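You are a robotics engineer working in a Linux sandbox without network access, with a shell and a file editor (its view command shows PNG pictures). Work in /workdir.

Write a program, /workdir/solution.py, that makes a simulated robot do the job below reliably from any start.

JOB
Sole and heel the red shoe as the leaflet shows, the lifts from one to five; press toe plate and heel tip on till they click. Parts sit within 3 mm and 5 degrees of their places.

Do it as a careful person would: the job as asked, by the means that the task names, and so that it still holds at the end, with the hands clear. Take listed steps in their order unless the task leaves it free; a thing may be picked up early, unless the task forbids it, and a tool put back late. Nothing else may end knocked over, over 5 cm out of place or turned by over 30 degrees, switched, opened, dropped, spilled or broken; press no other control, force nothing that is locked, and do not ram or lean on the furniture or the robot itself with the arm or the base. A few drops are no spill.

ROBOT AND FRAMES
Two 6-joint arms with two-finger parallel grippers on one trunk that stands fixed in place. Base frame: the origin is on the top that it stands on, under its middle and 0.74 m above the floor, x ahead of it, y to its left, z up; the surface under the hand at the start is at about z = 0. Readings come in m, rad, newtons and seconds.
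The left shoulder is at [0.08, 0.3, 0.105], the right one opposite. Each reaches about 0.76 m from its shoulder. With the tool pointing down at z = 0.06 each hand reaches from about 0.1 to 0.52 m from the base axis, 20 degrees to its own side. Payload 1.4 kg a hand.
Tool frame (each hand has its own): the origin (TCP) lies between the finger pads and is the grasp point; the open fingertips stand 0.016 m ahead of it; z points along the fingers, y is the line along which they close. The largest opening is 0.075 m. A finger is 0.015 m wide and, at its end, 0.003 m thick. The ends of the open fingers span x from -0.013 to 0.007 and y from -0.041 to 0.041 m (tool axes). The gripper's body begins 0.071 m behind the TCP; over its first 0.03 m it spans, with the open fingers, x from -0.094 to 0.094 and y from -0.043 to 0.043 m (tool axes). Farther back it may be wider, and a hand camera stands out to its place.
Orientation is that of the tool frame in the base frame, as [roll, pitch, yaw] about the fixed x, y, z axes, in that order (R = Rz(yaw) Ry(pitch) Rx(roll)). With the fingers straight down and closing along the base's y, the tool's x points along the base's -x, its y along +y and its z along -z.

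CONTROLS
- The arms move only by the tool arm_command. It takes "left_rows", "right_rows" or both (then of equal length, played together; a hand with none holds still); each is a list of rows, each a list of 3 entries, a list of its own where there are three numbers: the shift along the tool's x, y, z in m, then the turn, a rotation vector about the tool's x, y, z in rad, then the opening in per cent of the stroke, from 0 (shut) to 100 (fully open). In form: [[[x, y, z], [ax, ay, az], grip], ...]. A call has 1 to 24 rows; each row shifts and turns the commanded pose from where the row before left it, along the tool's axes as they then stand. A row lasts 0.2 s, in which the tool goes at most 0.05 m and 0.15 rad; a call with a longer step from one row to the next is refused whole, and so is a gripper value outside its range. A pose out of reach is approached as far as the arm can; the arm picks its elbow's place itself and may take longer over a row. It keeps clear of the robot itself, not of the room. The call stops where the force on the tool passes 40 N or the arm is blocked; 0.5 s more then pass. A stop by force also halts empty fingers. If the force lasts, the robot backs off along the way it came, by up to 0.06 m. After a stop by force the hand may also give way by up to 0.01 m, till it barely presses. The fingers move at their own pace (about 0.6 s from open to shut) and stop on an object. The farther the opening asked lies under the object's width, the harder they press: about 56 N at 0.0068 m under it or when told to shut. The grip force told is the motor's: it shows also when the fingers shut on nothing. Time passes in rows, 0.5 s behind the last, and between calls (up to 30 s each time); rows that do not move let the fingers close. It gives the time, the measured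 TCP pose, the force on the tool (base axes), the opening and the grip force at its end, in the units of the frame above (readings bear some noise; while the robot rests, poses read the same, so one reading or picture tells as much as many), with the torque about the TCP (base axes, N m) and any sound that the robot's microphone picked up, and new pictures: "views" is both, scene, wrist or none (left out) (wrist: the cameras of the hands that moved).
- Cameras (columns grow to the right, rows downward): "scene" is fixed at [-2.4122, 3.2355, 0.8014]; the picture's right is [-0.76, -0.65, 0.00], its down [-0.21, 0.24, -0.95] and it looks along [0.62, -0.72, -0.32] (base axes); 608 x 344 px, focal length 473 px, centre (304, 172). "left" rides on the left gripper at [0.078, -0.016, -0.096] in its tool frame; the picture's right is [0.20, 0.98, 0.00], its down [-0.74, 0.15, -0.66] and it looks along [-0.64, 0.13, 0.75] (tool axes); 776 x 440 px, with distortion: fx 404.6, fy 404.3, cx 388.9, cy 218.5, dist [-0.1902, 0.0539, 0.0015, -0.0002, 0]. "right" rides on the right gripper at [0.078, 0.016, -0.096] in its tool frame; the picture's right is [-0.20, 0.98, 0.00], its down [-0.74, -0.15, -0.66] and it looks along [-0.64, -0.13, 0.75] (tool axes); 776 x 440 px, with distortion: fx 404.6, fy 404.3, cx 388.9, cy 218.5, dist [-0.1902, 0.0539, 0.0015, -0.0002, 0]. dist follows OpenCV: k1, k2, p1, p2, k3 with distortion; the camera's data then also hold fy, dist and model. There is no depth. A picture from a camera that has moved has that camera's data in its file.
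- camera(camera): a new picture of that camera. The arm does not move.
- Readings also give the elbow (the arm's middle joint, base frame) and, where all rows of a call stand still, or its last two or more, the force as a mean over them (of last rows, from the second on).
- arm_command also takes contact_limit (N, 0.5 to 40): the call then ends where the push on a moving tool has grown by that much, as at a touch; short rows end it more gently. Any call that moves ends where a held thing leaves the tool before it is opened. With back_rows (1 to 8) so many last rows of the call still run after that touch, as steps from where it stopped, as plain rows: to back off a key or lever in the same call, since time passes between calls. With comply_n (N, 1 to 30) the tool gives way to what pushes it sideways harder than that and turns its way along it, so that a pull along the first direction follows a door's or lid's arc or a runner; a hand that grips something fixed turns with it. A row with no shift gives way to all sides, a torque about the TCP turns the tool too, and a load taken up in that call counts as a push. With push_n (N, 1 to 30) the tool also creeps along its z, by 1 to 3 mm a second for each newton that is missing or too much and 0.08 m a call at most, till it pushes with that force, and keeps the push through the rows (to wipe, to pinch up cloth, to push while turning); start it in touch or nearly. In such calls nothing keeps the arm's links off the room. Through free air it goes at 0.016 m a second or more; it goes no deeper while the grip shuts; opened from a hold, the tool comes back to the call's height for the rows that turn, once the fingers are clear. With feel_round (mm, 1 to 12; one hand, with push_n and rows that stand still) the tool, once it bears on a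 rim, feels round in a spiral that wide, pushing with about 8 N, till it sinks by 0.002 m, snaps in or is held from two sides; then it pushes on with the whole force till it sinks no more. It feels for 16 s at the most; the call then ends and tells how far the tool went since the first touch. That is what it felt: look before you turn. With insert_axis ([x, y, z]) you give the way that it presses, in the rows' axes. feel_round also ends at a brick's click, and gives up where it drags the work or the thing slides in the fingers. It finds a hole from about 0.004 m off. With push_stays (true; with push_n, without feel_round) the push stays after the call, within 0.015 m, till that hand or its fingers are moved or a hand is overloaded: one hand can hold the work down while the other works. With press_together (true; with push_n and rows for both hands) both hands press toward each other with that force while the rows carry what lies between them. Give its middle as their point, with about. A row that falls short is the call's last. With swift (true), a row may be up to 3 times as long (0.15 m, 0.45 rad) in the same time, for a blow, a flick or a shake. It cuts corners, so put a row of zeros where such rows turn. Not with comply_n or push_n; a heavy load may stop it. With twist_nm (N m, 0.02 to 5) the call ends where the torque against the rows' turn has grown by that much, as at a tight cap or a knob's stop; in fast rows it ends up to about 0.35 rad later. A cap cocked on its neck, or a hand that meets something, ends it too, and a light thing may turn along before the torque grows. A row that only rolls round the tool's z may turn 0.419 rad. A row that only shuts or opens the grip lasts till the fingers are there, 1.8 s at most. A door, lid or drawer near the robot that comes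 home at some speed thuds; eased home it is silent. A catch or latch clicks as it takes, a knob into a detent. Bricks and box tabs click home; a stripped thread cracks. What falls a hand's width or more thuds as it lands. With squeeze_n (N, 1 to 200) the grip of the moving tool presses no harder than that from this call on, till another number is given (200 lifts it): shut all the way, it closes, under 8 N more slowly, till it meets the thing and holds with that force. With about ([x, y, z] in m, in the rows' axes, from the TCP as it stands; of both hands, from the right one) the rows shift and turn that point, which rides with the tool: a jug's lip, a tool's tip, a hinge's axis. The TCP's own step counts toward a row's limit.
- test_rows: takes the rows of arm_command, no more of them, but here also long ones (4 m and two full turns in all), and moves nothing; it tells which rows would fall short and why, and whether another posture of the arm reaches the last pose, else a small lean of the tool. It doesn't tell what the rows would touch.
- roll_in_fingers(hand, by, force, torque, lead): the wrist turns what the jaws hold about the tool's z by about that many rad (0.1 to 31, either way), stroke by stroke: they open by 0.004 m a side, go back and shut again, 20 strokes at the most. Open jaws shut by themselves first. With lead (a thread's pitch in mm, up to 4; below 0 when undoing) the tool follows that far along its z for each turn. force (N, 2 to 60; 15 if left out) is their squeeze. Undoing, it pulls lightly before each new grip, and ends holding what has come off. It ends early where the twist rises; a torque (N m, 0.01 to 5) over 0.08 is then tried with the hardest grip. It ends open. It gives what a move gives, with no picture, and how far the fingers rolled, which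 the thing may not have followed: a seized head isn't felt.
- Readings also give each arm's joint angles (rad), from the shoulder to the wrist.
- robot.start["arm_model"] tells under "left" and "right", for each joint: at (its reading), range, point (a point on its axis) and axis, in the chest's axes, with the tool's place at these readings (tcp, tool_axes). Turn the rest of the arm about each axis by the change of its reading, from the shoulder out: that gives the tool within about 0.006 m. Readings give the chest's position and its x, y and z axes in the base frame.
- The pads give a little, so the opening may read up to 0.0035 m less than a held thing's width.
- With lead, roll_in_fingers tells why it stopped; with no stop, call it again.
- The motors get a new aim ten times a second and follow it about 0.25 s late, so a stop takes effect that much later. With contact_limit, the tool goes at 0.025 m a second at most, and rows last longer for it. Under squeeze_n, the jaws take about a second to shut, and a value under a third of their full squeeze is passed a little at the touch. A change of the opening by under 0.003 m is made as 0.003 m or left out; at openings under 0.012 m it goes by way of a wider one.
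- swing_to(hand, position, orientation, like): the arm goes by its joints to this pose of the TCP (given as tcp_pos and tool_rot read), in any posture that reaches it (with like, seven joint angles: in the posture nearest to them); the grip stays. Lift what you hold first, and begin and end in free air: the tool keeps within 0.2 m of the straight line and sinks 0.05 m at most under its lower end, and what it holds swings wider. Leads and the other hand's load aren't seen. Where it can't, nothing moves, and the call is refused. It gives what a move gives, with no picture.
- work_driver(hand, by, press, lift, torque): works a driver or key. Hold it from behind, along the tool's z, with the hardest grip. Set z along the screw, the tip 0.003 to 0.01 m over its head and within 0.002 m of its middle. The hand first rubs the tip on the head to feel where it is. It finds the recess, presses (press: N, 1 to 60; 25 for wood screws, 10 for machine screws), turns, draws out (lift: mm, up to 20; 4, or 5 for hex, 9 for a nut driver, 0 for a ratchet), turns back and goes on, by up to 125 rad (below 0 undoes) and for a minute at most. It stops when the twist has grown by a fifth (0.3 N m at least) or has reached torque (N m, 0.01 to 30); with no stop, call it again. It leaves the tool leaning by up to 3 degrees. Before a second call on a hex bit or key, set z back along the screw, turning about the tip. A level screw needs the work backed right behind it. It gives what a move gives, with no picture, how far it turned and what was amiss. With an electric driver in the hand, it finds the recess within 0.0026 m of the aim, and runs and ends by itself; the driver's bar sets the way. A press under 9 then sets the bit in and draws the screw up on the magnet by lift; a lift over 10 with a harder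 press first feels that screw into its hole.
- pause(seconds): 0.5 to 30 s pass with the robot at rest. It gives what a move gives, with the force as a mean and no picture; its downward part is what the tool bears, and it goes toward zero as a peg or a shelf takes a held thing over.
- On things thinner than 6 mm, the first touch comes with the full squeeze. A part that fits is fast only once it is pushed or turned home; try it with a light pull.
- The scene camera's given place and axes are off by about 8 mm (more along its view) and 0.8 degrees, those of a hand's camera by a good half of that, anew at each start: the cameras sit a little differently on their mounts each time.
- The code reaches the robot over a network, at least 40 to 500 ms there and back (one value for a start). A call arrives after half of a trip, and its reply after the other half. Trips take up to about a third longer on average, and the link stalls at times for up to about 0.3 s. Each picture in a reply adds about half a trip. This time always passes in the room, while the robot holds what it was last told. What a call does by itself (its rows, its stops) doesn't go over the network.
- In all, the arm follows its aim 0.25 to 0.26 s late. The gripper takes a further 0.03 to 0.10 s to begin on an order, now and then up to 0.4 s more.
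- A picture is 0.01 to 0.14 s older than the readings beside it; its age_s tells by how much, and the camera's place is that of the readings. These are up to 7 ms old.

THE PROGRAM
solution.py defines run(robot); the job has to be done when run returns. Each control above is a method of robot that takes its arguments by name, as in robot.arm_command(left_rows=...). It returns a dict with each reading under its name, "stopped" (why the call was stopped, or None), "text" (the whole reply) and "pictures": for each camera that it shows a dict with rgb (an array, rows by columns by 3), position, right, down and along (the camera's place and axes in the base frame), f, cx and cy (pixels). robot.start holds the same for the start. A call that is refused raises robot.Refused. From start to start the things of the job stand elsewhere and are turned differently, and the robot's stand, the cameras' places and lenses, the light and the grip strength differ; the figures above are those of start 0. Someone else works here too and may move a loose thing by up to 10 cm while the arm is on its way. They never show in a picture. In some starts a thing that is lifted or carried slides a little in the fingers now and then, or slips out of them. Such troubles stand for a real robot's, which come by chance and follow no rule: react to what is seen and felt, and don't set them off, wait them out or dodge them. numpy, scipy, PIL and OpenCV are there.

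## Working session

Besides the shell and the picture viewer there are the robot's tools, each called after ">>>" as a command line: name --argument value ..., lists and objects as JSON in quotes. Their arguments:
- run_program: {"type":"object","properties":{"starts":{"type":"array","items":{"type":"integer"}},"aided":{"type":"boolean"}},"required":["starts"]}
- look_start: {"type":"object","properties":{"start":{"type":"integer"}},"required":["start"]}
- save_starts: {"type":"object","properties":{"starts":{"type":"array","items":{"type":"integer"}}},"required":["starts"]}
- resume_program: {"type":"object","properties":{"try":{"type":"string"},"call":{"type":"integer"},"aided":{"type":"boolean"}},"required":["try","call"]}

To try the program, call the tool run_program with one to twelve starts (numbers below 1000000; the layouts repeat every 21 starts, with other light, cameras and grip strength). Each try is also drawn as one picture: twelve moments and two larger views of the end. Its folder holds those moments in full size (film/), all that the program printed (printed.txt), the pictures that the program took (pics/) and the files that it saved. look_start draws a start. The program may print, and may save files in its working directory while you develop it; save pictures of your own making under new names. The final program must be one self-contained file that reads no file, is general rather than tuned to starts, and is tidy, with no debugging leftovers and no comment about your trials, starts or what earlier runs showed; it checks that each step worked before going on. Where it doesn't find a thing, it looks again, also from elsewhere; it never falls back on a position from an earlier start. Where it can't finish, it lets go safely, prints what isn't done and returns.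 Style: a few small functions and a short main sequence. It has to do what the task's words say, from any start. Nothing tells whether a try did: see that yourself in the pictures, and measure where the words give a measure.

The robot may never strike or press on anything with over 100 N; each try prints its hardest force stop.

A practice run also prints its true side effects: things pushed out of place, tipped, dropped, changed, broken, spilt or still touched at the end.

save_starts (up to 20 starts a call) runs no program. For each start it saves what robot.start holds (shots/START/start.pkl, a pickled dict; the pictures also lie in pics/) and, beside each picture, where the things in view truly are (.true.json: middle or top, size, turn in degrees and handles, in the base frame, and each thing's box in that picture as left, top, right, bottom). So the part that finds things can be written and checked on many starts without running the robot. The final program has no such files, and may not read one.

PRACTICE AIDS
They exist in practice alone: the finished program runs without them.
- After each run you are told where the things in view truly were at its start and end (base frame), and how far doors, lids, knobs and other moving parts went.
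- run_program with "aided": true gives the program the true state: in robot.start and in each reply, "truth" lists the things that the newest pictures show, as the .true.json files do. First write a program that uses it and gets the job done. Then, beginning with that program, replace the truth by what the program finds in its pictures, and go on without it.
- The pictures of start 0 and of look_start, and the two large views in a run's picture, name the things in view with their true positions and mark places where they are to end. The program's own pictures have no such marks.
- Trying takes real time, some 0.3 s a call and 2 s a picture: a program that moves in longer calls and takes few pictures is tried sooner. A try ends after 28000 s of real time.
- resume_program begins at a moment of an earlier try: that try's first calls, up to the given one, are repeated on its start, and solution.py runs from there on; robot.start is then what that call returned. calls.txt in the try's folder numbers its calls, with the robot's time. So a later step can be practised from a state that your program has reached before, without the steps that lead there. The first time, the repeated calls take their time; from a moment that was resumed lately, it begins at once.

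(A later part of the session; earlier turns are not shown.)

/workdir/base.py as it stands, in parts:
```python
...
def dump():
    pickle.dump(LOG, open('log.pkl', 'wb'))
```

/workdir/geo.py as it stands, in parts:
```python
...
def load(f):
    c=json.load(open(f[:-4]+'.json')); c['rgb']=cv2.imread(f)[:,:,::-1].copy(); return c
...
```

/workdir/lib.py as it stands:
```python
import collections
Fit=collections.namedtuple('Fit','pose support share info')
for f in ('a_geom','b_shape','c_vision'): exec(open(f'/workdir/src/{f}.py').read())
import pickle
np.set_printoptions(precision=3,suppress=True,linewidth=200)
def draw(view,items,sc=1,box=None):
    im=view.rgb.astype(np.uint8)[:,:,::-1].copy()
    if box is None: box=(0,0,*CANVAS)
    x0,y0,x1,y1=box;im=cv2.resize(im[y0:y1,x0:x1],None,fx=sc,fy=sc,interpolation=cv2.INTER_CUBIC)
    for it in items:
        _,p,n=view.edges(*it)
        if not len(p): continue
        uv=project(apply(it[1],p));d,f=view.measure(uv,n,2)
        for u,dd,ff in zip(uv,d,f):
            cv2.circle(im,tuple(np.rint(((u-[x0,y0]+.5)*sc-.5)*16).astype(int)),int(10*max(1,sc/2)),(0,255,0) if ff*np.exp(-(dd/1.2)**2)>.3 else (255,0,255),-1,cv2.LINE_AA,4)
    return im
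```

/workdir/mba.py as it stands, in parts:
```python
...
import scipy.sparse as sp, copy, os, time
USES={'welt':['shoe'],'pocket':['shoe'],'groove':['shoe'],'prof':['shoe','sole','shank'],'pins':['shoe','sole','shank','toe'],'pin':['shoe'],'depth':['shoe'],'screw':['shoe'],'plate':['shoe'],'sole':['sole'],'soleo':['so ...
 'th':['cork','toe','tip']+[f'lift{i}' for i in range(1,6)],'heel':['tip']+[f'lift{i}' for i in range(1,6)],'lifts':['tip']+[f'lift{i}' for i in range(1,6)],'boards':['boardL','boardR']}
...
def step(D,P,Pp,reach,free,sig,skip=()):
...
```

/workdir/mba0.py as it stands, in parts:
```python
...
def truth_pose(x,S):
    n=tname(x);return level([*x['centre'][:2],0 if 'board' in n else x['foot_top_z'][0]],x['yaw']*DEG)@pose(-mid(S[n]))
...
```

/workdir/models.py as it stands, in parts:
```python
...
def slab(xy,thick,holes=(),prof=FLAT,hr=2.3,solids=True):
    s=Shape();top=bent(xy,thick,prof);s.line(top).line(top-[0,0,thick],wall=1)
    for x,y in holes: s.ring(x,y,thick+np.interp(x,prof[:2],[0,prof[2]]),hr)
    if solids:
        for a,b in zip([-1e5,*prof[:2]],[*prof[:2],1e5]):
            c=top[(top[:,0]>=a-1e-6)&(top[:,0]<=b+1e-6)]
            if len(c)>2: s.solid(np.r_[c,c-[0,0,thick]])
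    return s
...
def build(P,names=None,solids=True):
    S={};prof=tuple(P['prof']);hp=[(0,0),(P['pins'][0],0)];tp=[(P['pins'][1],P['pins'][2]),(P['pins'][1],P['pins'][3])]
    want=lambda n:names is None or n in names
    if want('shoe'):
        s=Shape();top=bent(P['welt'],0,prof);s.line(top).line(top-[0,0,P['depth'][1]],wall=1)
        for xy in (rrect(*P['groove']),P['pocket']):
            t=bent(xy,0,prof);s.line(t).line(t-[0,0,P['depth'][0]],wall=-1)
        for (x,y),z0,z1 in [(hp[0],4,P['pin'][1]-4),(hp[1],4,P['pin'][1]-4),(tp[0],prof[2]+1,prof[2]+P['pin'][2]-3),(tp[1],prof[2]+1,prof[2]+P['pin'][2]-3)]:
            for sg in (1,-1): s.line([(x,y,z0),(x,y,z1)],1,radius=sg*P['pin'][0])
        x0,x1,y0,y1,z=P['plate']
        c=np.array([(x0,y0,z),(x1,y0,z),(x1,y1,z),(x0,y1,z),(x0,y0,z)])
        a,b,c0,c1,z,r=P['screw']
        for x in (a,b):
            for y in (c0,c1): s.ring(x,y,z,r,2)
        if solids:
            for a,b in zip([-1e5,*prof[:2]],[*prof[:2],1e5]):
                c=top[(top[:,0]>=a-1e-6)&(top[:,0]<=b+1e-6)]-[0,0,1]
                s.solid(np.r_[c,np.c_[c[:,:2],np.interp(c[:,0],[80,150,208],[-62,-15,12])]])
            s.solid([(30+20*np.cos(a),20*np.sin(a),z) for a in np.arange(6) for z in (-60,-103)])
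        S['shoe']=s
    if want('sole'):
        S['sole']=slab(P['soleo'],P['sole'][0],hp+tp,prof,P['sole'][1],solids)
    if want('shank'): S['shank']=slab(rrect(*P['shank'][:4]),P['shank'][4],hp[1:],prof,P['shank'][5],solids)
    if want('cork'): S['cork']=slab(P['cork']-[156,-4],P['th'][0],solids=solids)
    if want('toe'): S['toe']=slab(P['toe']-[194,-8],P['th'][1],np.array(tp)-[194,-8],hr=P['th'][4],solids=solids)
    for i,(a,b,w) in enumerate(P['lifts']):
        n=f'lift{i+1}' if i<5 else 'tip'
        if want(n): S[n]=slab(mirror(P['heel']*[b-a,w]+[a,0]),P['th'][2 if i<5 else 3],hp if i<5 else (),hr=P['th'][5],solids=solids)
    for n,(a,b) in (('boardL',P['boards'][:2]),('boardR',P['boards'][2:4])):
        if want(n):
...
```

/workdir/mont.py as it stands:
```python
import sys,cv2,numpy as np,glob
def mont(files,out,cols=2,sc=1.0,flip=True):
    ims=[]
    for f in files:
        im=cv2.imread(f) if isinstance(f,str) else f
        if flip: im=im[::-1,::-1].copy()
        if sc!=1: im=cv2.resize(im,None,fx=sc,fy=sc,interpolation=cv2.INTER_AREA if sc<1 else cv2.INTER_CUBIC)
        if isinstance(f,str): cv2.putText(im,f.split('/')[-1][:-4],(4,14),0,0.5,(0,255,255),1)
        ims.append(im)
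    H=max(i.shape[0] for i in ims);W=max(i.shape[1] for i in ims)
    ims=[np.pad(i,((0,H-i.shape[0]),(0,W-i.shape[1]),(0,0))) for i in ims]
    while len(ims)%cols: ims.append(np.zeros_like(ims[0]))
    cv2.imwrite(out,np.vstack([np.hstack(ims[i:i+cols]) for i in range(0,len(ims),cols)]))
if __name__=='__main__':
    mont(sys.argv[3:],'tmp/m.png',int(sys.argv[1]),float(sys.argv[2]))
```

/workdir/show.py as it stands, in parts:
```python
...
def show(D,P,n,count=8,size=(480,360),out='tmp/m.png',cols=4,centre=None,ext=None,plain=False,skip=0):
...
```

View /workdir/tmp/m.png

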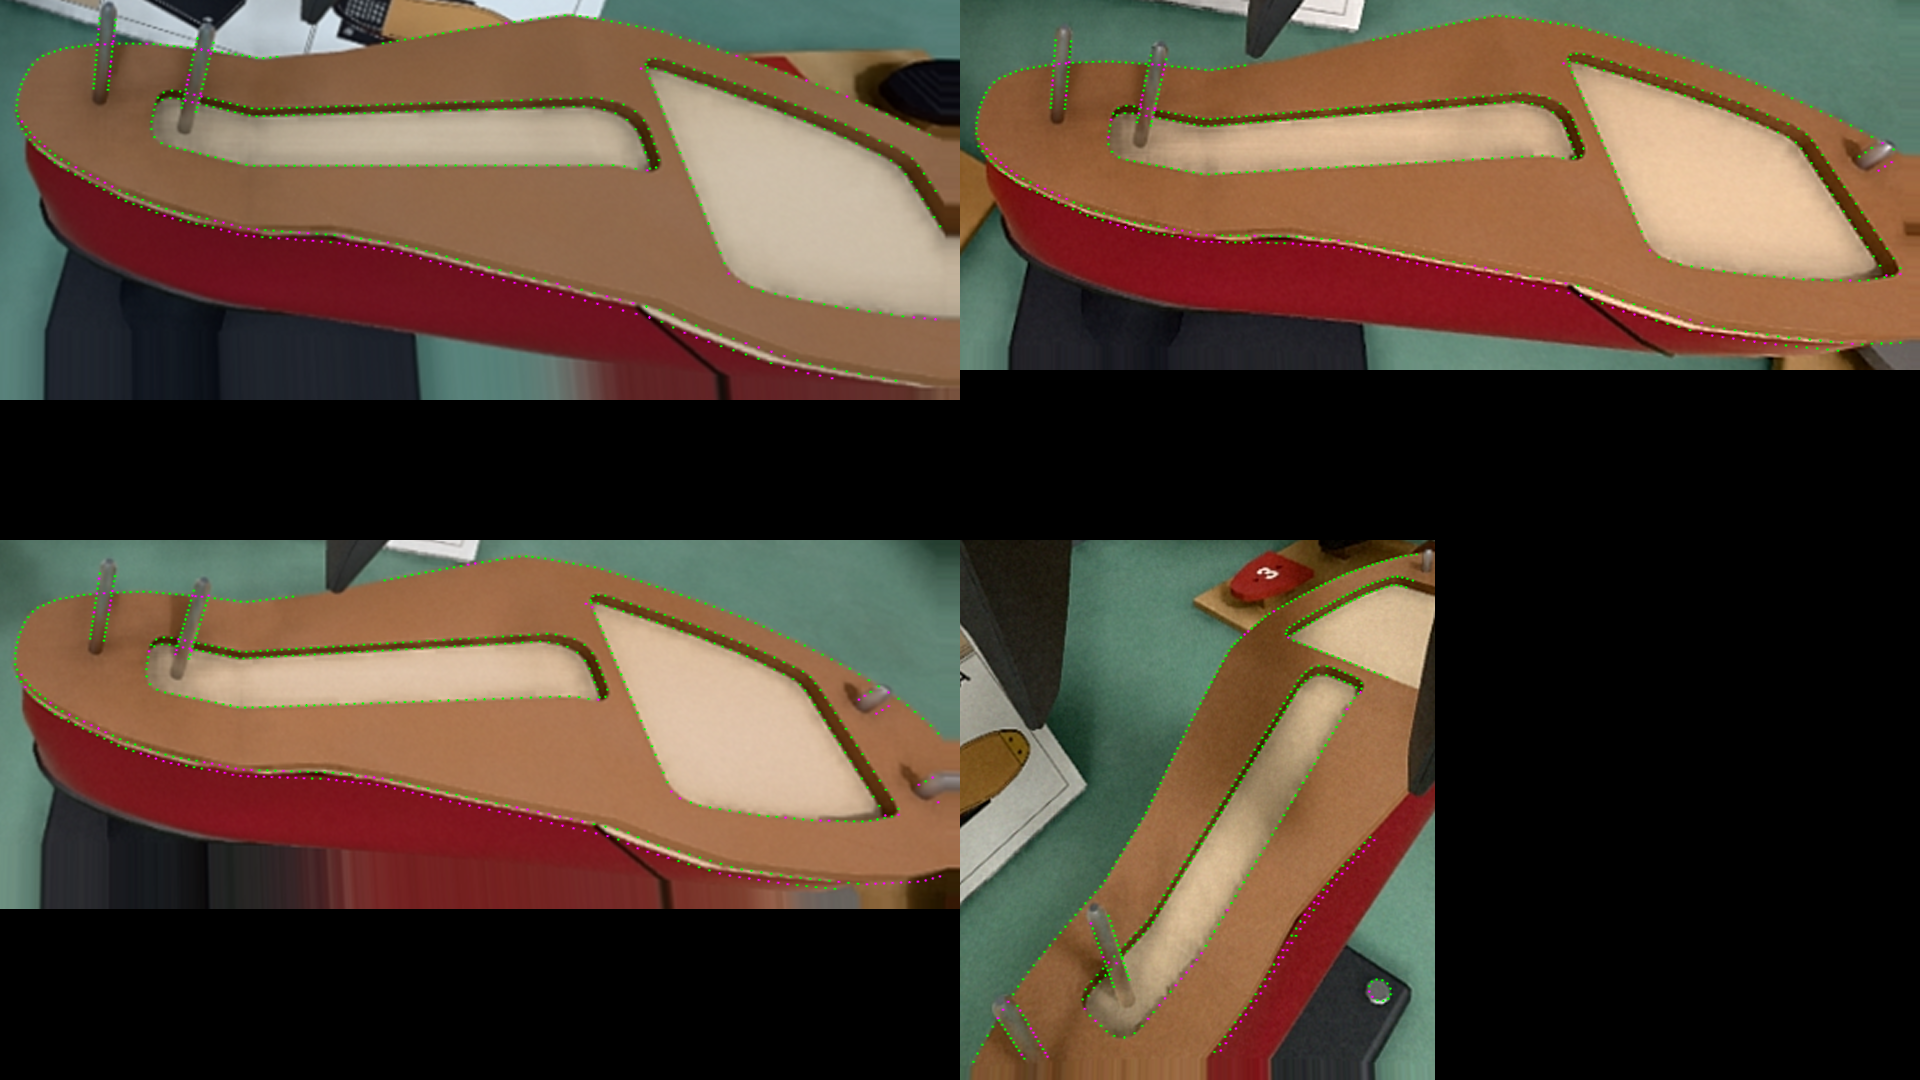

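```bash
cd /workdir; python3 - <<'E'
from show import *
D,P=pickle.load(open('tmp/mba.pkl','rb'))
print(np.c_[P['welt'],P['soleo'],P0['welt']].round(1))
show(D,P,'sole',4,(960,500),cols=2,out='tmp/a.png')
show(D,P,'shank',6,(640,500),cols=3,out='tmp/b.png')
E
```

```text
[[-22.2  -0.  -22.6  -0.  -22.    0. ]
 [-21.9  -5.2 -22.3  -5.2 -21.5  -5. ]
 [-20.6 -10.2 -21.  -10.6 -19.5  -9.5]
 [-14.6 -15.3 -15.1 -16.1 -14.  -14.5]
 [ -6.3 -19.7  -6.4 -19.8  -6.  -19. ]
 [  2.  -21.9   1.9 -22.2   2.  -21.7]
 [ 11.9 -24.5  11.9 -24.4  12.  -24. ]
 [ 24.  -26.   24.  -25.4  24.  -25.2]
 [ 38.  -25.7  38.  -26.   38.  -25.8]
 [ 62.1 -26.7  62.1 -25.7  62.  -26. ]
 [ 74.  -28.3  74.1 -28.1  74.  -28.5]
 [ 88.1 -32.2  88.2 -31.9  88.  -32.5]
 [102.1 -35.7 102.2 -35.5 102.  -36.3]
 [120.  -40.6 120.2 -39.8 120.  -40.4]
 [136.  -42.2 135.9 -42.2 136.  -42.3]
 [148.  -41.5 148.  -41.3 148.  -42. ]
 [162.  -40.2 162.  -39.9 162.  -40.5]
 [175.8 -37.  175.7 -37.2 176.  -37.7]
 [187.5 -32.5 187.6 -32.9 188.  -34. ]
 [197.  -27.8 197.5 -27.9 198.  -29. ]
 [203.2 -21.2 204.1 -21.9 204.  -22. ]
 [206.2 -12.8 206.8 -12.9 207.5 -13. ]
 [206.4  -6.1 206.8  -6.1 208.   -6. ]
 [205.7   2.1 206.    2.1 206.    2. ]
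 [202.7   8.8 202.7   8.7 202.    8. ]
 [194.9  15.8 194.8  15.6 194.   14.5]
 [184.6  21.9 184.5  21.6 184.   20.7]
 [172.5  27.3 172.4  27.  172.   26. ]
 [160.4  30.7 160.3  30.5 160.   29.3]
 [148.3  33.5 148.3  33.3 148.   32. ]
 [136.1  35.9 136.1  35.7 136.   33.8]
 [120.   35.5 120.   35.3 120.   34.1]
 [103.9  33.9 103.9  33.7 104.   32.7]
 [ 89.8  32.   89.9  31.8  90.   31. ]
 [ 75.8  29.8  75.8  29.7  76.   28.3]
 [ 62.1  27.6  62.   27.4  62.   26.4]
 [ 38.   26.5  38.   26.4  38.   25.8]
 [ 23.9  25.1  24.   25.1  24.   24.7]
 [ 11.9  23.5  11.9  23.5  12.   23.3]
 [  2.1  20.8   2.   20.9   2.   21. ]
 [ -6.   18.1  -5.9  18.1  -6.   18.3]
 [-14.3  14.3 -14.2  14.3 -14.   14. ]
 [-20.    9.5 -20.    9.4 -19.5   9. ]
 [-21.6   5.2 -21.9   5.1 -21.5   5. ]]
```

View /workdir/tmp/a.png

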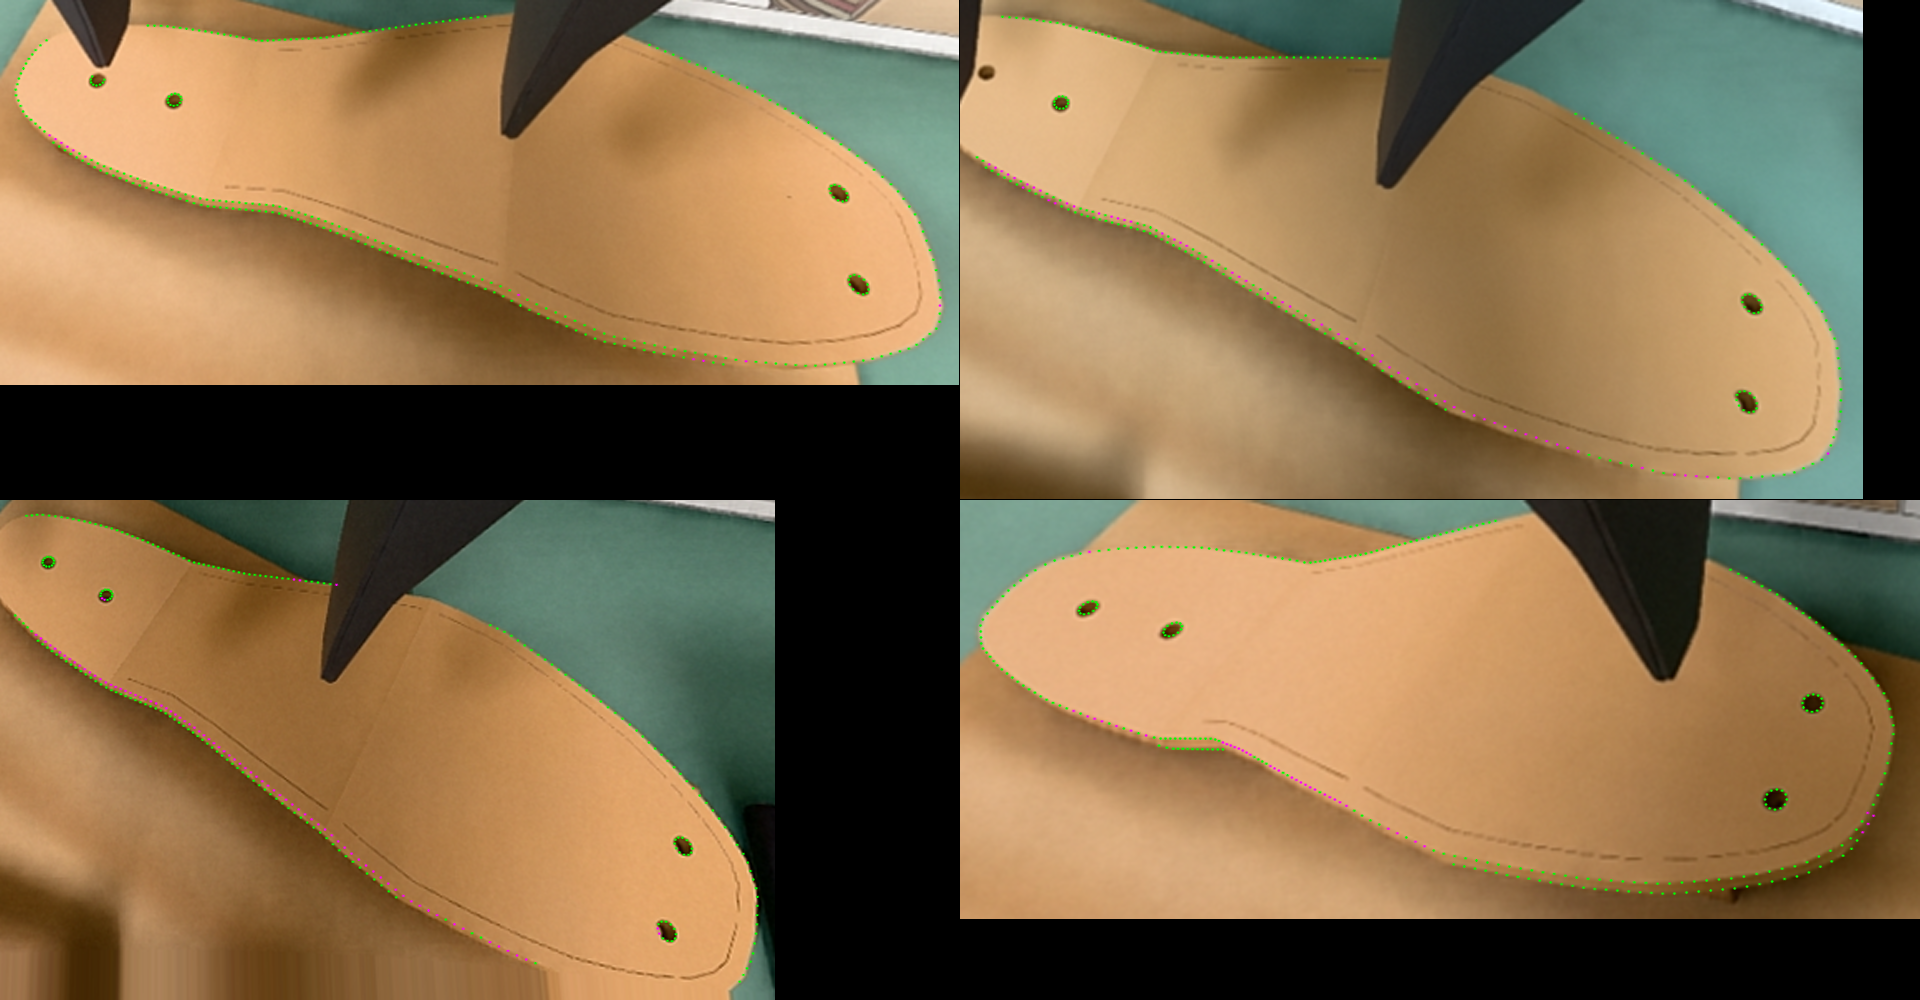

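View /workdir/tmp/b.png

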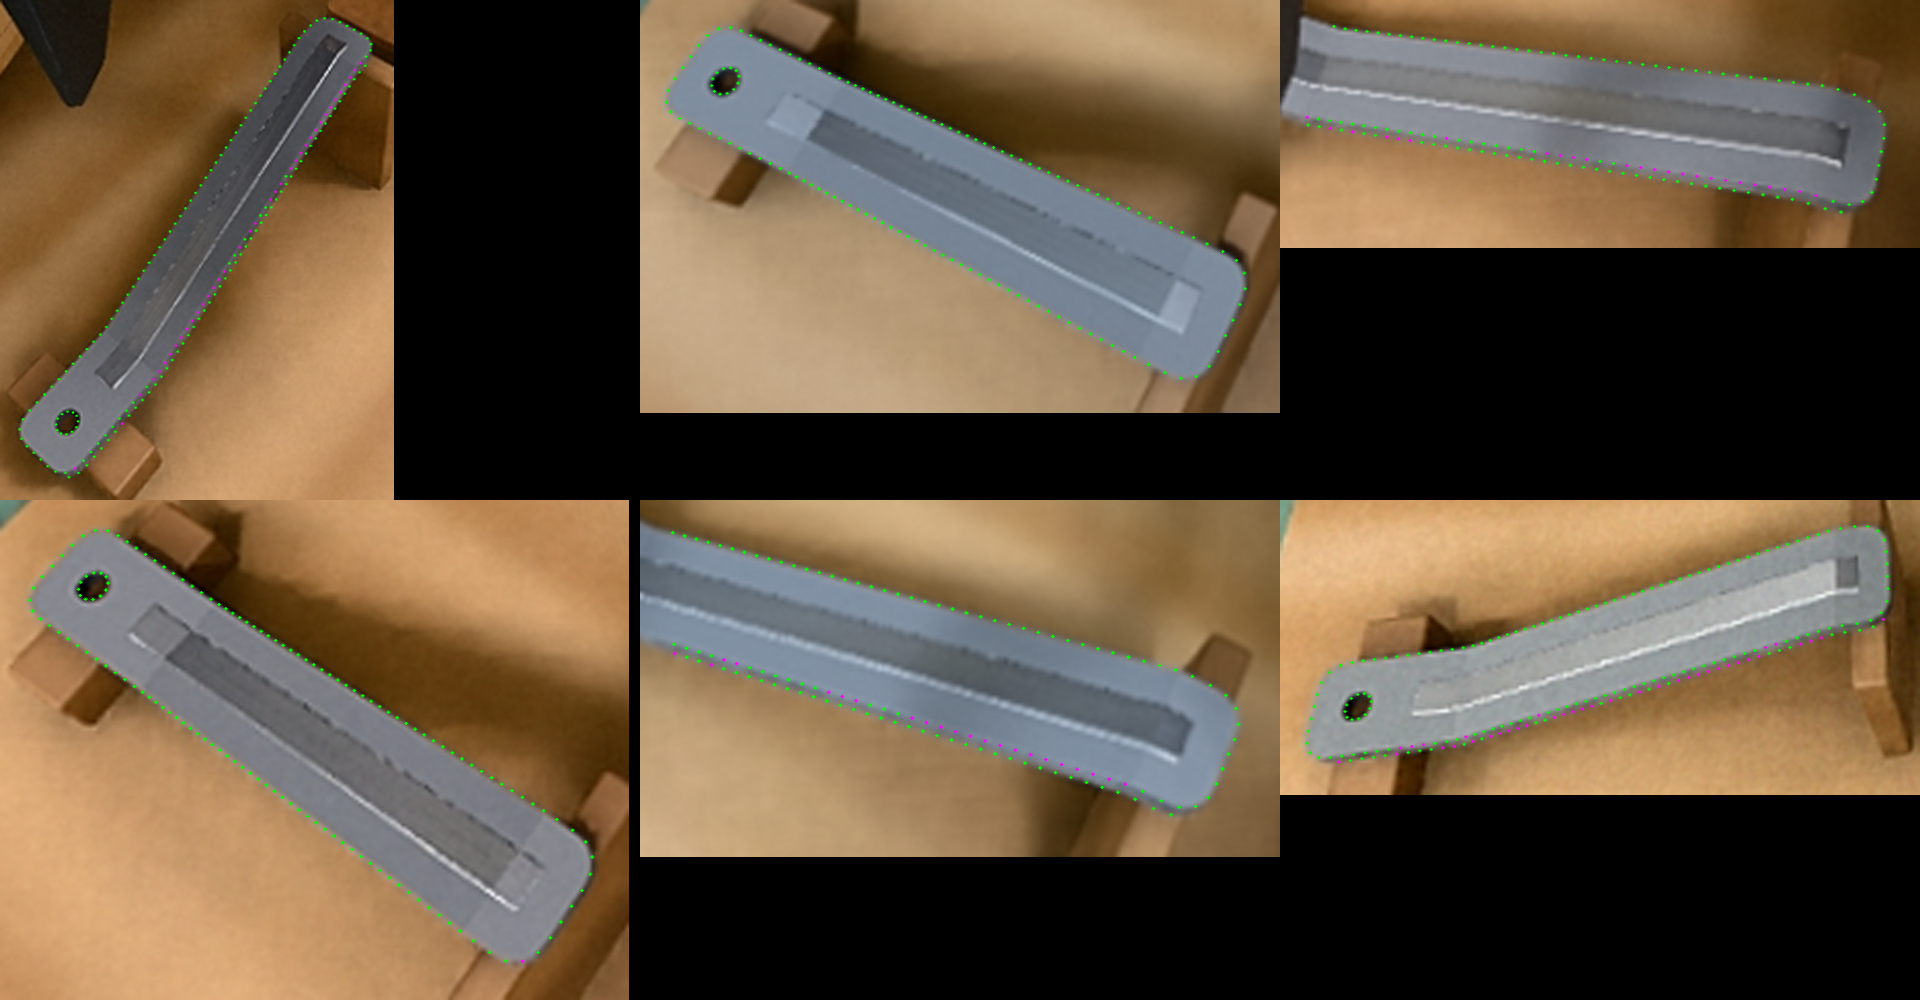

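```bash
cd /workdir; python3 - <<'E'
from show import *
D,P=pickle.load(open('tmp/mba.pkl','rb'))
ims=[]
for n in ['cork','toe','lift1','lift5','tip']:
    show(D,P,n,6,(320,230),cols=6,out='tmp/a.png');ims.append(cv2.imread('tmp/a.png'))
mont(ims,'tmp/a.png',1,1,False)
ims=[]
for c,e in [((12,0,25),22),((189,-7,38),16),((0,-33,-110),14),((113,-33,-110),14)]:
    show(D,P,'shoe',6,(320,260),cols=6,out='tmp/b.png',centre=c,ext=e);ims.append(cv2.imread('tmp/b.png'))
mont(ims,'tmp/b.png',1,1,False)
E
```

```text
(no output)
```

View /workdir/tmp/a.png

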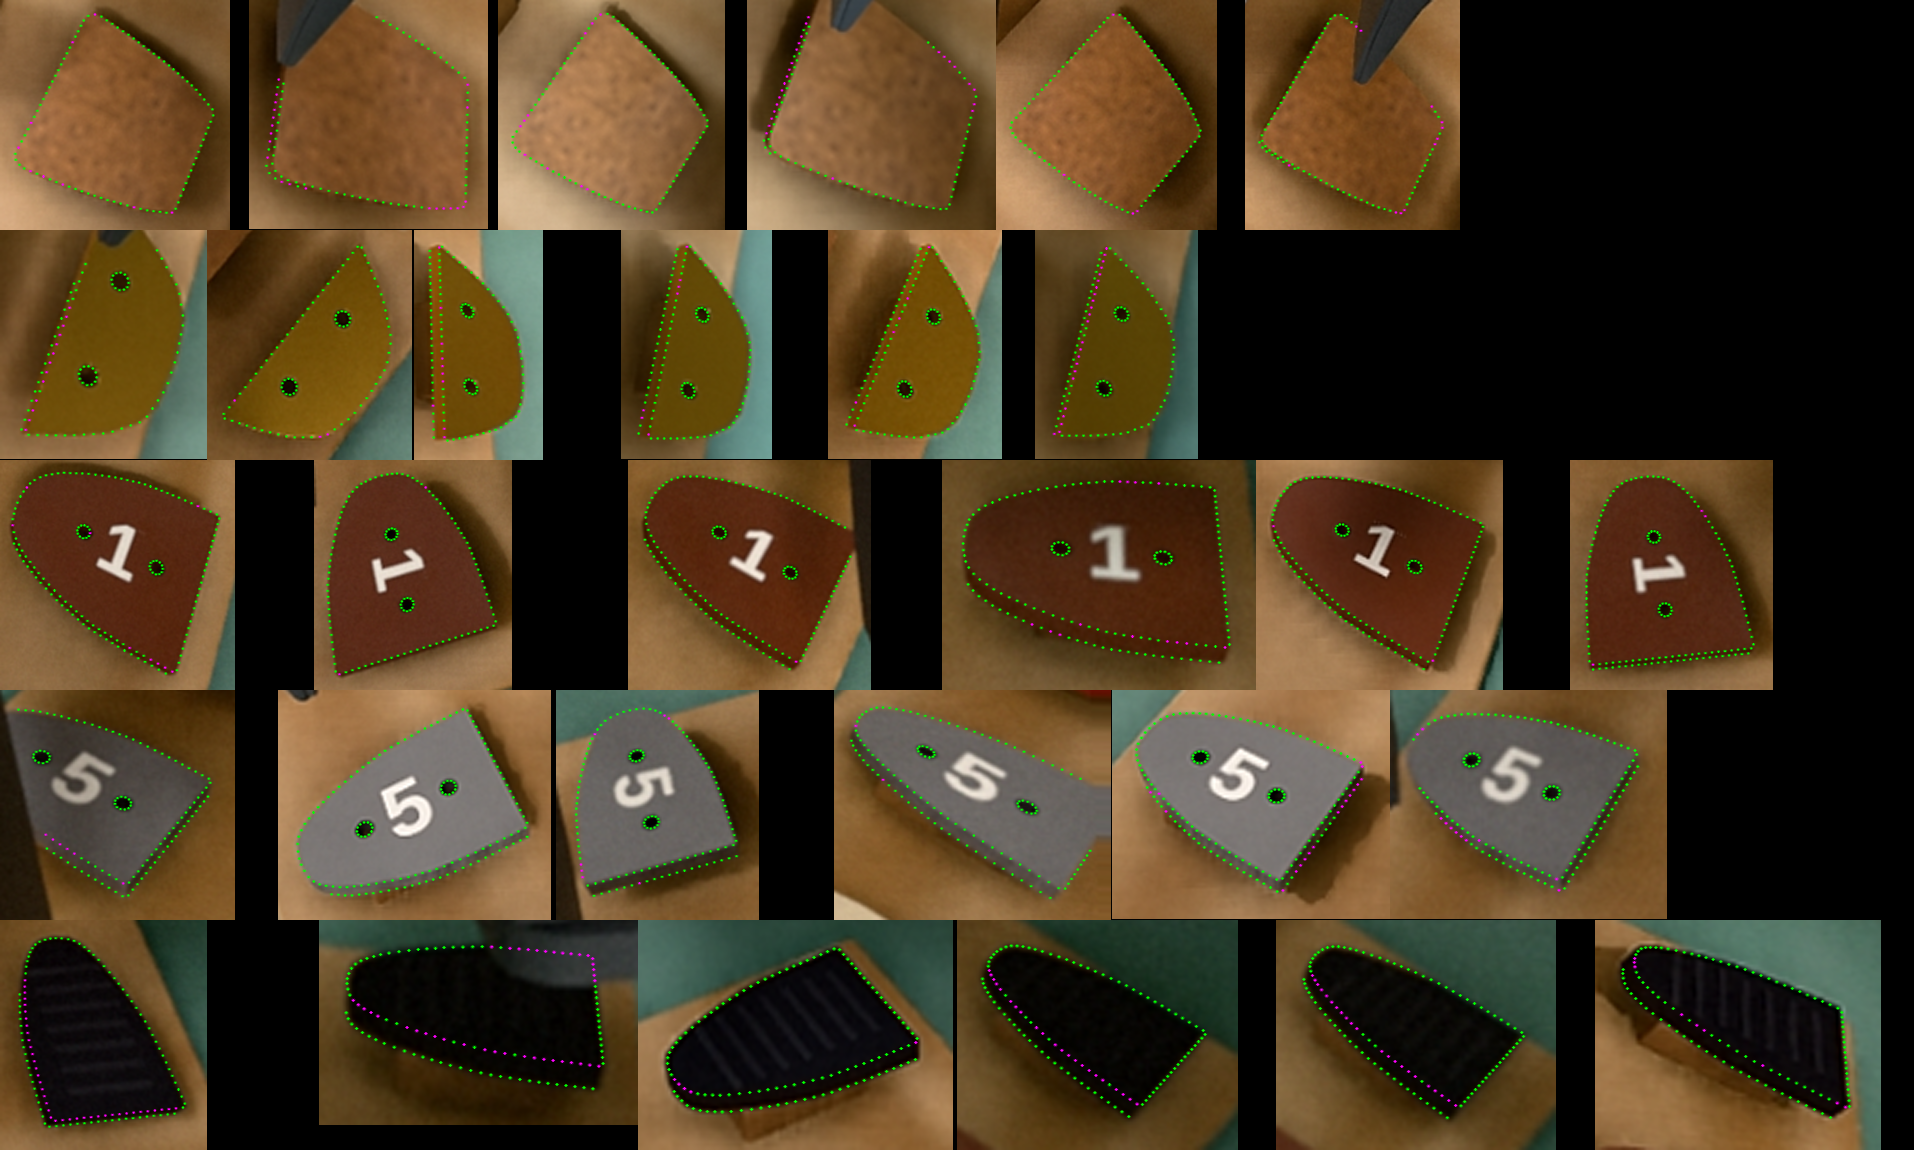

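View /workdir/tmp/b.png

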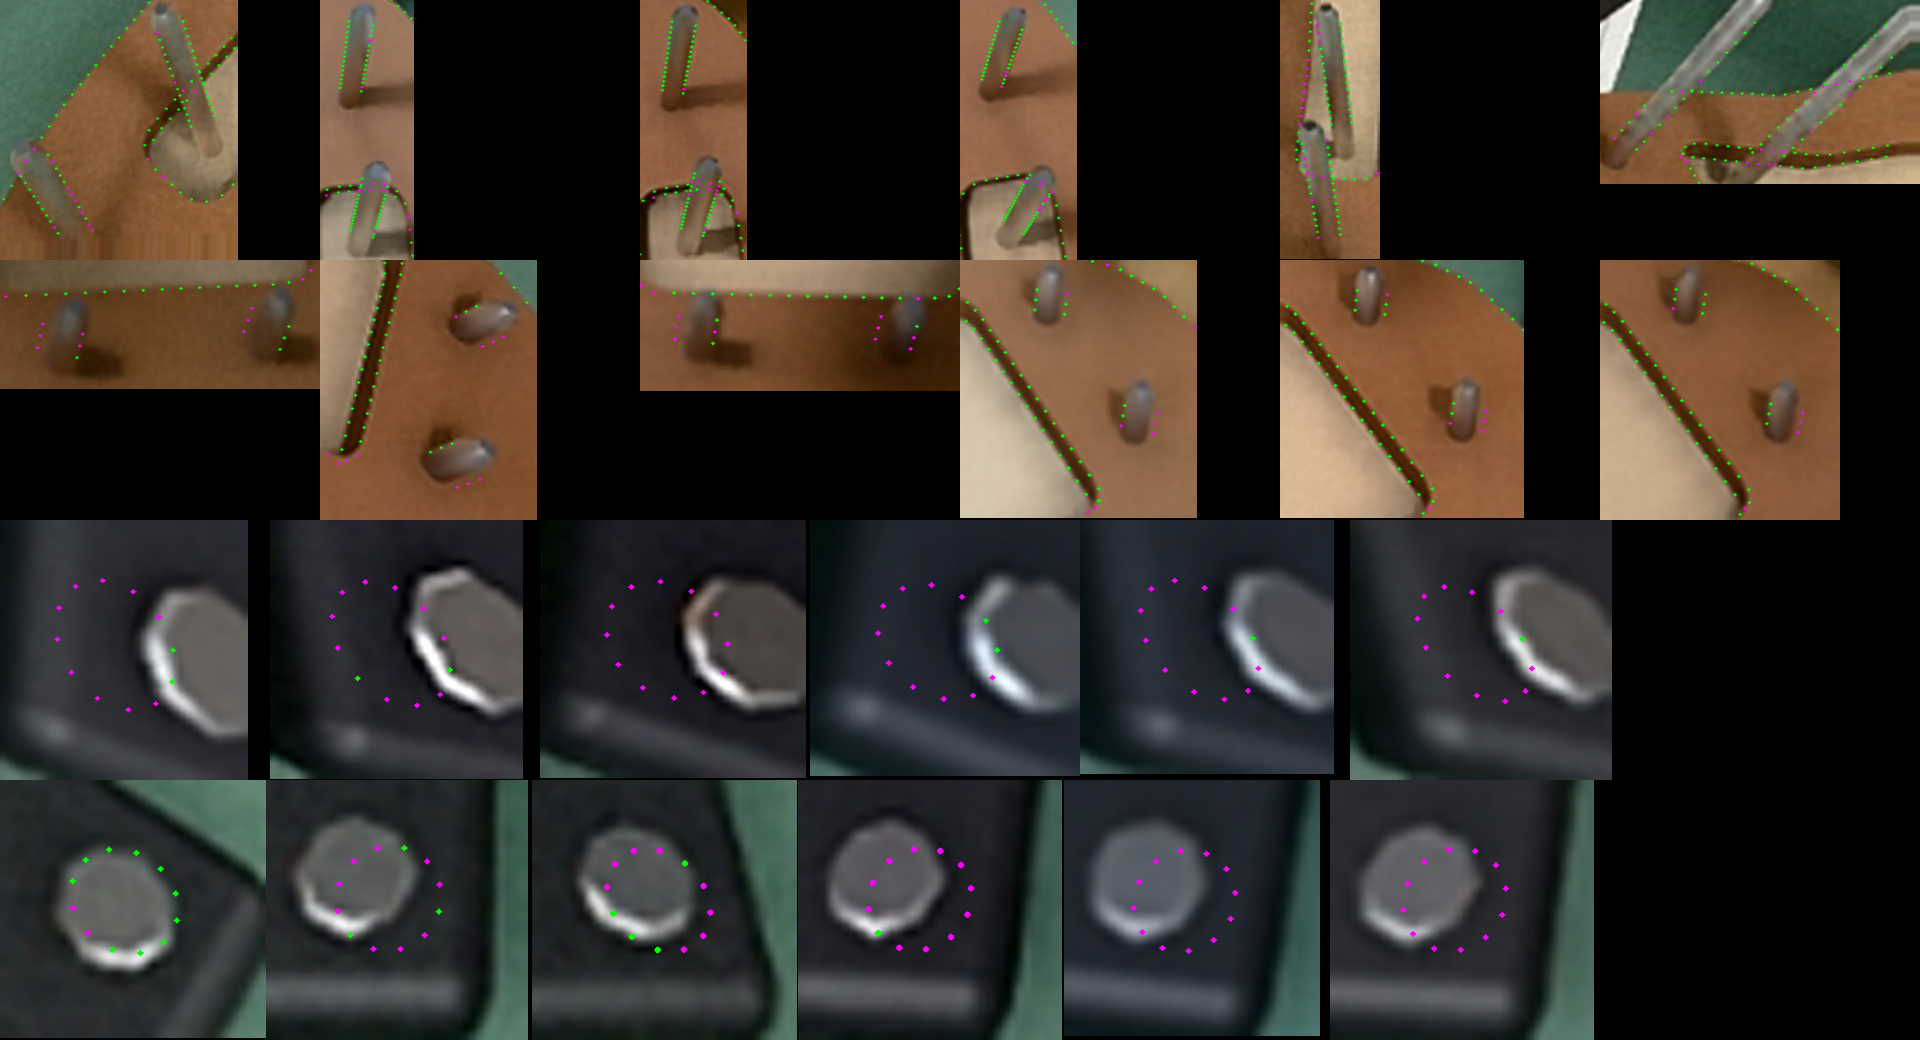

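```bash
cd /workdir; python3 - <<'E'
s=open('models.py').read()
s=s.replace("S['sole']=slab(P['soleo'],","S['sole']=slab(P['welt'],")
s=s.replace("radius=sg*P['pin'][0])","radius=sg*P['pin'][0 if x<100 else 3])")
open('models.py','w').write(s)
s=open('mba.py').read()
s=s.replace("'welt':['shoe']","'welt':['shoe','sole']")
open('mba.py','w').write(s)
E
python3 - <<'E'
from show import *
D,P=pickle.load(open('tmp/mba.pkl','rb'))
P['welt']=P['soleo'];P['pin']=np.array([1.9,39,9,1.6]);P['screw']=np.array([6.,111,-33,33,-110,4.5]);P['depth'][1]=3.
Pp={k:v.copy() for k,v in P.items()}
free=['welt','pocket','groove','prof','pins','pin','depth','sole','shank','cork','toe','th','heel','lifts','boards','screw']
sig={'heel':np.array([.002,1.]),'lifts':np.array([1,1,.02]),'boards':3.,'depth':2.,'screw':5.}
for reach in (6,5,4): P=step(D,P,Pp,reach,['screw'],sig)
for reach in (3,3,2,2,2,2): P=step(D,P,Pp,reach,free,sig)
for k in free:
    if P[k].size<20: print(k,P[k])
pickle.dump((D,P),open('tmp/mba.pkl','wb'))
for r,d in D.items():
    print(r,d['G'],log(d['O']['shoe'])*1e3 if 'shoe' in d['O'] else '');S=build(P)
    print({n:tuple((log(inv(truth_pose(x,S))@d['O'][n])[:3]*1e3).round(1).tolist()) for n,x in d['Tr'].items()})
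print({n:(np.ptp(s.points,axis=0)*1e3).round(1).tolist() for n,s in S.items()})
ims=[]
for c,e in [((12,0,25),22),((189,-7,38),16),((6,-33,-110),14),((111,-33,-110),14)]:
    show(D,P,'shoe',6,(320,260),cols=6,out='tmp/b.png',centre=c,ext=e);ims.append(cv2.imread('tmp/b.png'))
mont(ims,'tmp/b.png',1,1,False)
E
```

```text
6 {'sole': 0.76, 'boardL': 0.9, 'shoe': 0.64, 'cork': 0.72, 'toe': 0.77, 'lift2': 0.78, 'shank': 0.78, 'lift1': 0.81, 'lift3': 0.76, 'lift5': 0.78, 'tip': 0.63, 'boardR': 0.77, 'lift4': 0.78}
5 {'sole': 0.76, 'boardL': 0.89, 'shoe': 0.68, 'cork': 0.73, 'toe': 0.78, 'lift2': 0.79, 'shank': 0.78, 'lift1': 0.83, 'lift3': 0.77, 'lift5': 0.79, 'tip': 0.64, 'boardR': 0.78, 'lift4': 0.79}
4 {'sole': 0.77, 'boardL': 0.89, 'shoe': 0.7, 'cork': 0.73, 'toe': 0.79, 'lift2': 0.79, 'shank': 0.79, 'lift1': 0.85, 'lift3': 0.79, 'lift5': 0.8, 'tip': 0.64, 'boardR': 0.79, 'lift4': 0.8}
3 {'sole': 0.8, 'boardL': 0.89, 'shoe': 0.71, 'cork': 0.74, 'toe': 0.8, 'lift2': 0.8, 'shank': 0.79, 'lift1': 0.86, 'lift3': 0.81, 'lift5': 0.81, 'tip': 0.66, 'boardR': 0.79, 'lift4': 0.8}
3 {'sole': 0.79, 'boardL': 0.91, 'shoe': 0.72, 'cork': 0.74, 'toe': 0.8, 'lift2': 0.81, 'shank': 0.8, 'lift1': 0.86, 'lift3': 0.81, 'lift5': 0.81, 'tip': 0.66, 'boardR': 0.78, 'lift4': 0.81}
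2 {'sole': 0.82, 'boardL': 0.91, 'shoe': 0.72, 'cork': 0.74, 'toe': 0.8, 'lift2': 0.83, 'shank': 0.8, 'lift1': 0.86, 'lift3': 0.81, 'lift5': 0.82, 'tip': 0.69, 'boardR': 0.78, 'lift4': 0.81}
2 {'sole': 0.83, 'boardL': 0.91, 'shoe': 0.72, 'cork': 0.74, 'toe': 0.8, 'lift2': 0.84, 'shank': 0.8, 'lift1': 0.86, 'lift3': 0.81, 'lift5': 0.82, 'tip': 0.69, 'boardR': 0.78, 'lift4': 0.81}
2 {'sole': 0.83, 'boardL': 0.91, 'shoe': 0.72, 'cork': 0.74, 'toe': 0.8, 'lift2': 0.84, 'shank': 0.8, 'lift1': 0.86, 'lift3': 0.81, 'lift5': 0.82, 'tip': 0.69, 'boardR': 0.77, 'lift4': 0.81}
2 {'sole': 0.83, 'boardL': 0.91, 'shoe': 0.72, 'cork': 0.74, 'toe': 0.8, 'lift2': 0.85, 'shank': 0.8, 'lift1': 0.86, 'lift3': 0.81, 'lift5': 0.82, 'tip': 0.68, 'boardR': 0.77, 'lift4': 0.81}
groove [ 15.094 123.885   8.84    4.847]
prof [ 41.948 114.103  34.073]
pins [ 24.057 188.817   4.041 -16.927]
pin [ 1.955 39.     9.     1.287]
depth [3.561 3.12 ]
sole [4.785 2.05  0.   ]
shank [ 16.124 123.21    8.071   3.959   3.277   2.302]
th [3.66  3.912 5.58  5.989 1.899 2.109]
heel [[ 0.002  2.045]
 [ 0.019  7.332]
 [ 0.06  10.899]
 [ 0.14  14.609]
 [ 0.26  18.123]
 [ 0.4   21.284]
 [ 0.559 23.806]
 [ 0.75  24.783]
 [ 1.001 25.271]]
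lifts [[-22.476  37.994   1.002]
 [-21.741  38.123   0.965]
 [-19.565  38.21    0.906]
 [-19.149  37.962   0.864]
 [-17.71   38.356   0.817]
 [-16.328  37.552   0.754]]
boards [129.773 114.644  87.814 124.994   6.662]
screw [   4.016  110.122  -32.477   29.746 -106.509    5.018]
runs/005_start3 [ 0.002 -0.    -0.004  0.001 -0.013 -0.    -0.004] [  341.461   207.227   118.72     -0.       -0.    -1571.047]
{'cork': (-0.3, 0.4, -0.0), 'sole': (-0.1, -0.4, -0.0), 'lift1': (-0.0, -0.5, 0.0), 'lift2': (-0.2, 0.8, -0.0), 'lift3': (0.9, 0.2, -0.0), 'lift5': (-0.1, -0.1, -0.0), 'tip': (0.3, 0.2, 0.0), 'boardL': (-0.1, -0.0, 0.0), 'boardR': (0.5, -0.1, -0.0), 'shank': (0.1, -0.1, 0.0), 'toe': (-0.2, -0.2, 0.0), 'lift4': (-0.8, 0.1, 0.0)}
runs/005_start12 [ 0.004 -0.002 -0.002 -0.001 -0.011  0.007 -0.   ] [  341.358   207.198   118.572    -0.       -0.    -1571.575]
{'shank': (0.1, -0.3, 0.0), 'sole': (-0.1, -0.3, -0.0), 'lift1': (-0.0, -0.0, 0.0), 'lift2': (-0.1, -0.4, -0.0), 'lift3': (-0.0, 0.0, 0.0), 'lift4': (-0.0, 0.0, 0.0), 'lift5': (-0.0, -0.0, 0.0), 'toe': (-0.0, 0.1, 0.0), 'tip': (0.1, 0.0, 0.0), 'boardL': (0.0, 0.5, -0.0), 'boardR': (0.0, 0.0, 0.0), 'cork': (-0.2, 0.5, 0.0)}
runs/005_start8 [ 0.001  0.    -0.006  0.002 -0.015  0.    -0.001] [  341.432   207.192   118.796     0.        0.    -1570.215]
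{'shank': (-0.2, -0.1, 0.0), 'cork': (-0.3, 0.3, 0.0), 'sole': (0.4, -0.4, -0.0), 'lift1': (-0.0, 0.0, 0.0), 'lift3': (-0.0, 0.0, 0.0), 'tip': (0.1, 0.0, 0.0), 'boardL': (0.2, 0.3, -0.0), 'boardR': (0.0, 0.0, 0.0), 'lift2': (0.0, 0.1, 0.0), 'lift5': (0.4, -0.2, 0.0), 'toe': (-0.5, -0.1, -0.0), 'lift4': (-0.0, 0.0, 0.0)}
runs/006_start12 [ 0.007 -0.002  0.014  0.002  0.026 -0.004 -0.019] 
{'shank': (-0.0, 0.0, 0.0), 'sole': (0.0, 0.0, 0.0), 'lift1': (0.5, 0.2, 0.0), 'lift2': (0.1, -0.4, -0.0), 'lift3': (0.1, -0.2, -0.0), 'lift4': (0.1, -0.0, 0.0), 'lift5': (0.1, 0.2, -0.0), 'toe': (0.0, 0.1, 0.0), 'tip': (-0.3, 0.3, 0.0), 'boardL': (0.0, 0.0, 0.0), 'boardR': (-0.6, -0.1, -0.0), 'cork': (-0.0, -0.0, 0.0)}
runs/004_start0 [ 0.001  0.    -0.004 -0.001 -0.017 -0.001 -0.005] [  341.753   206.829   118.493    -0.       -0.    -1575.173]
{'sole': (0.6, -0.1, -0.0), 'lift1': (0.0, -0.8, -0.0), 'lift2': (-0.3, 0.3, -0.0), 'lift3': (-0.0, 0.0, 0.0), 'lift4': (-0.5, -0.2, -0.0), 'lift5': (0.6, 0.2, 0.0), 'tip': (0.2, 0.3, 0.0), 'boardL': (-0.5, -0.1, 0.0), 'boardR': (-0.4, 0.0, 0.0), 'shank': (-0.0, 0.1, 0.0), 'cork': (0.1, -0.2, 0.0), 'toe': (0.0, 0.2, -0.0)}
{'shoe': [228.7, 78.0, 145.3], 'sole': [228.7, 78.0, 38.9], 'shank': [107.1, 16.1, 37.4], 'cork': [50.3, 53.8, 3.7], 'toe': [23.7, 53.5, 3.9], 'lift1': [60.4, 50.6, 5.6], 'lift2': [59.8, 48.7, 5.6], 'lift3': [57.7, 45.7, 5.6], 'lift4': [57.0, 43.6, 5.6], 'lift5': [56.0, 41.2, 5.6], 'tip': [53.8, 38.1, 6.0], 'boardL': [259.5, 229.3, 6.7], 'boardR': [175.6, 250.0, 6.7]}
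```

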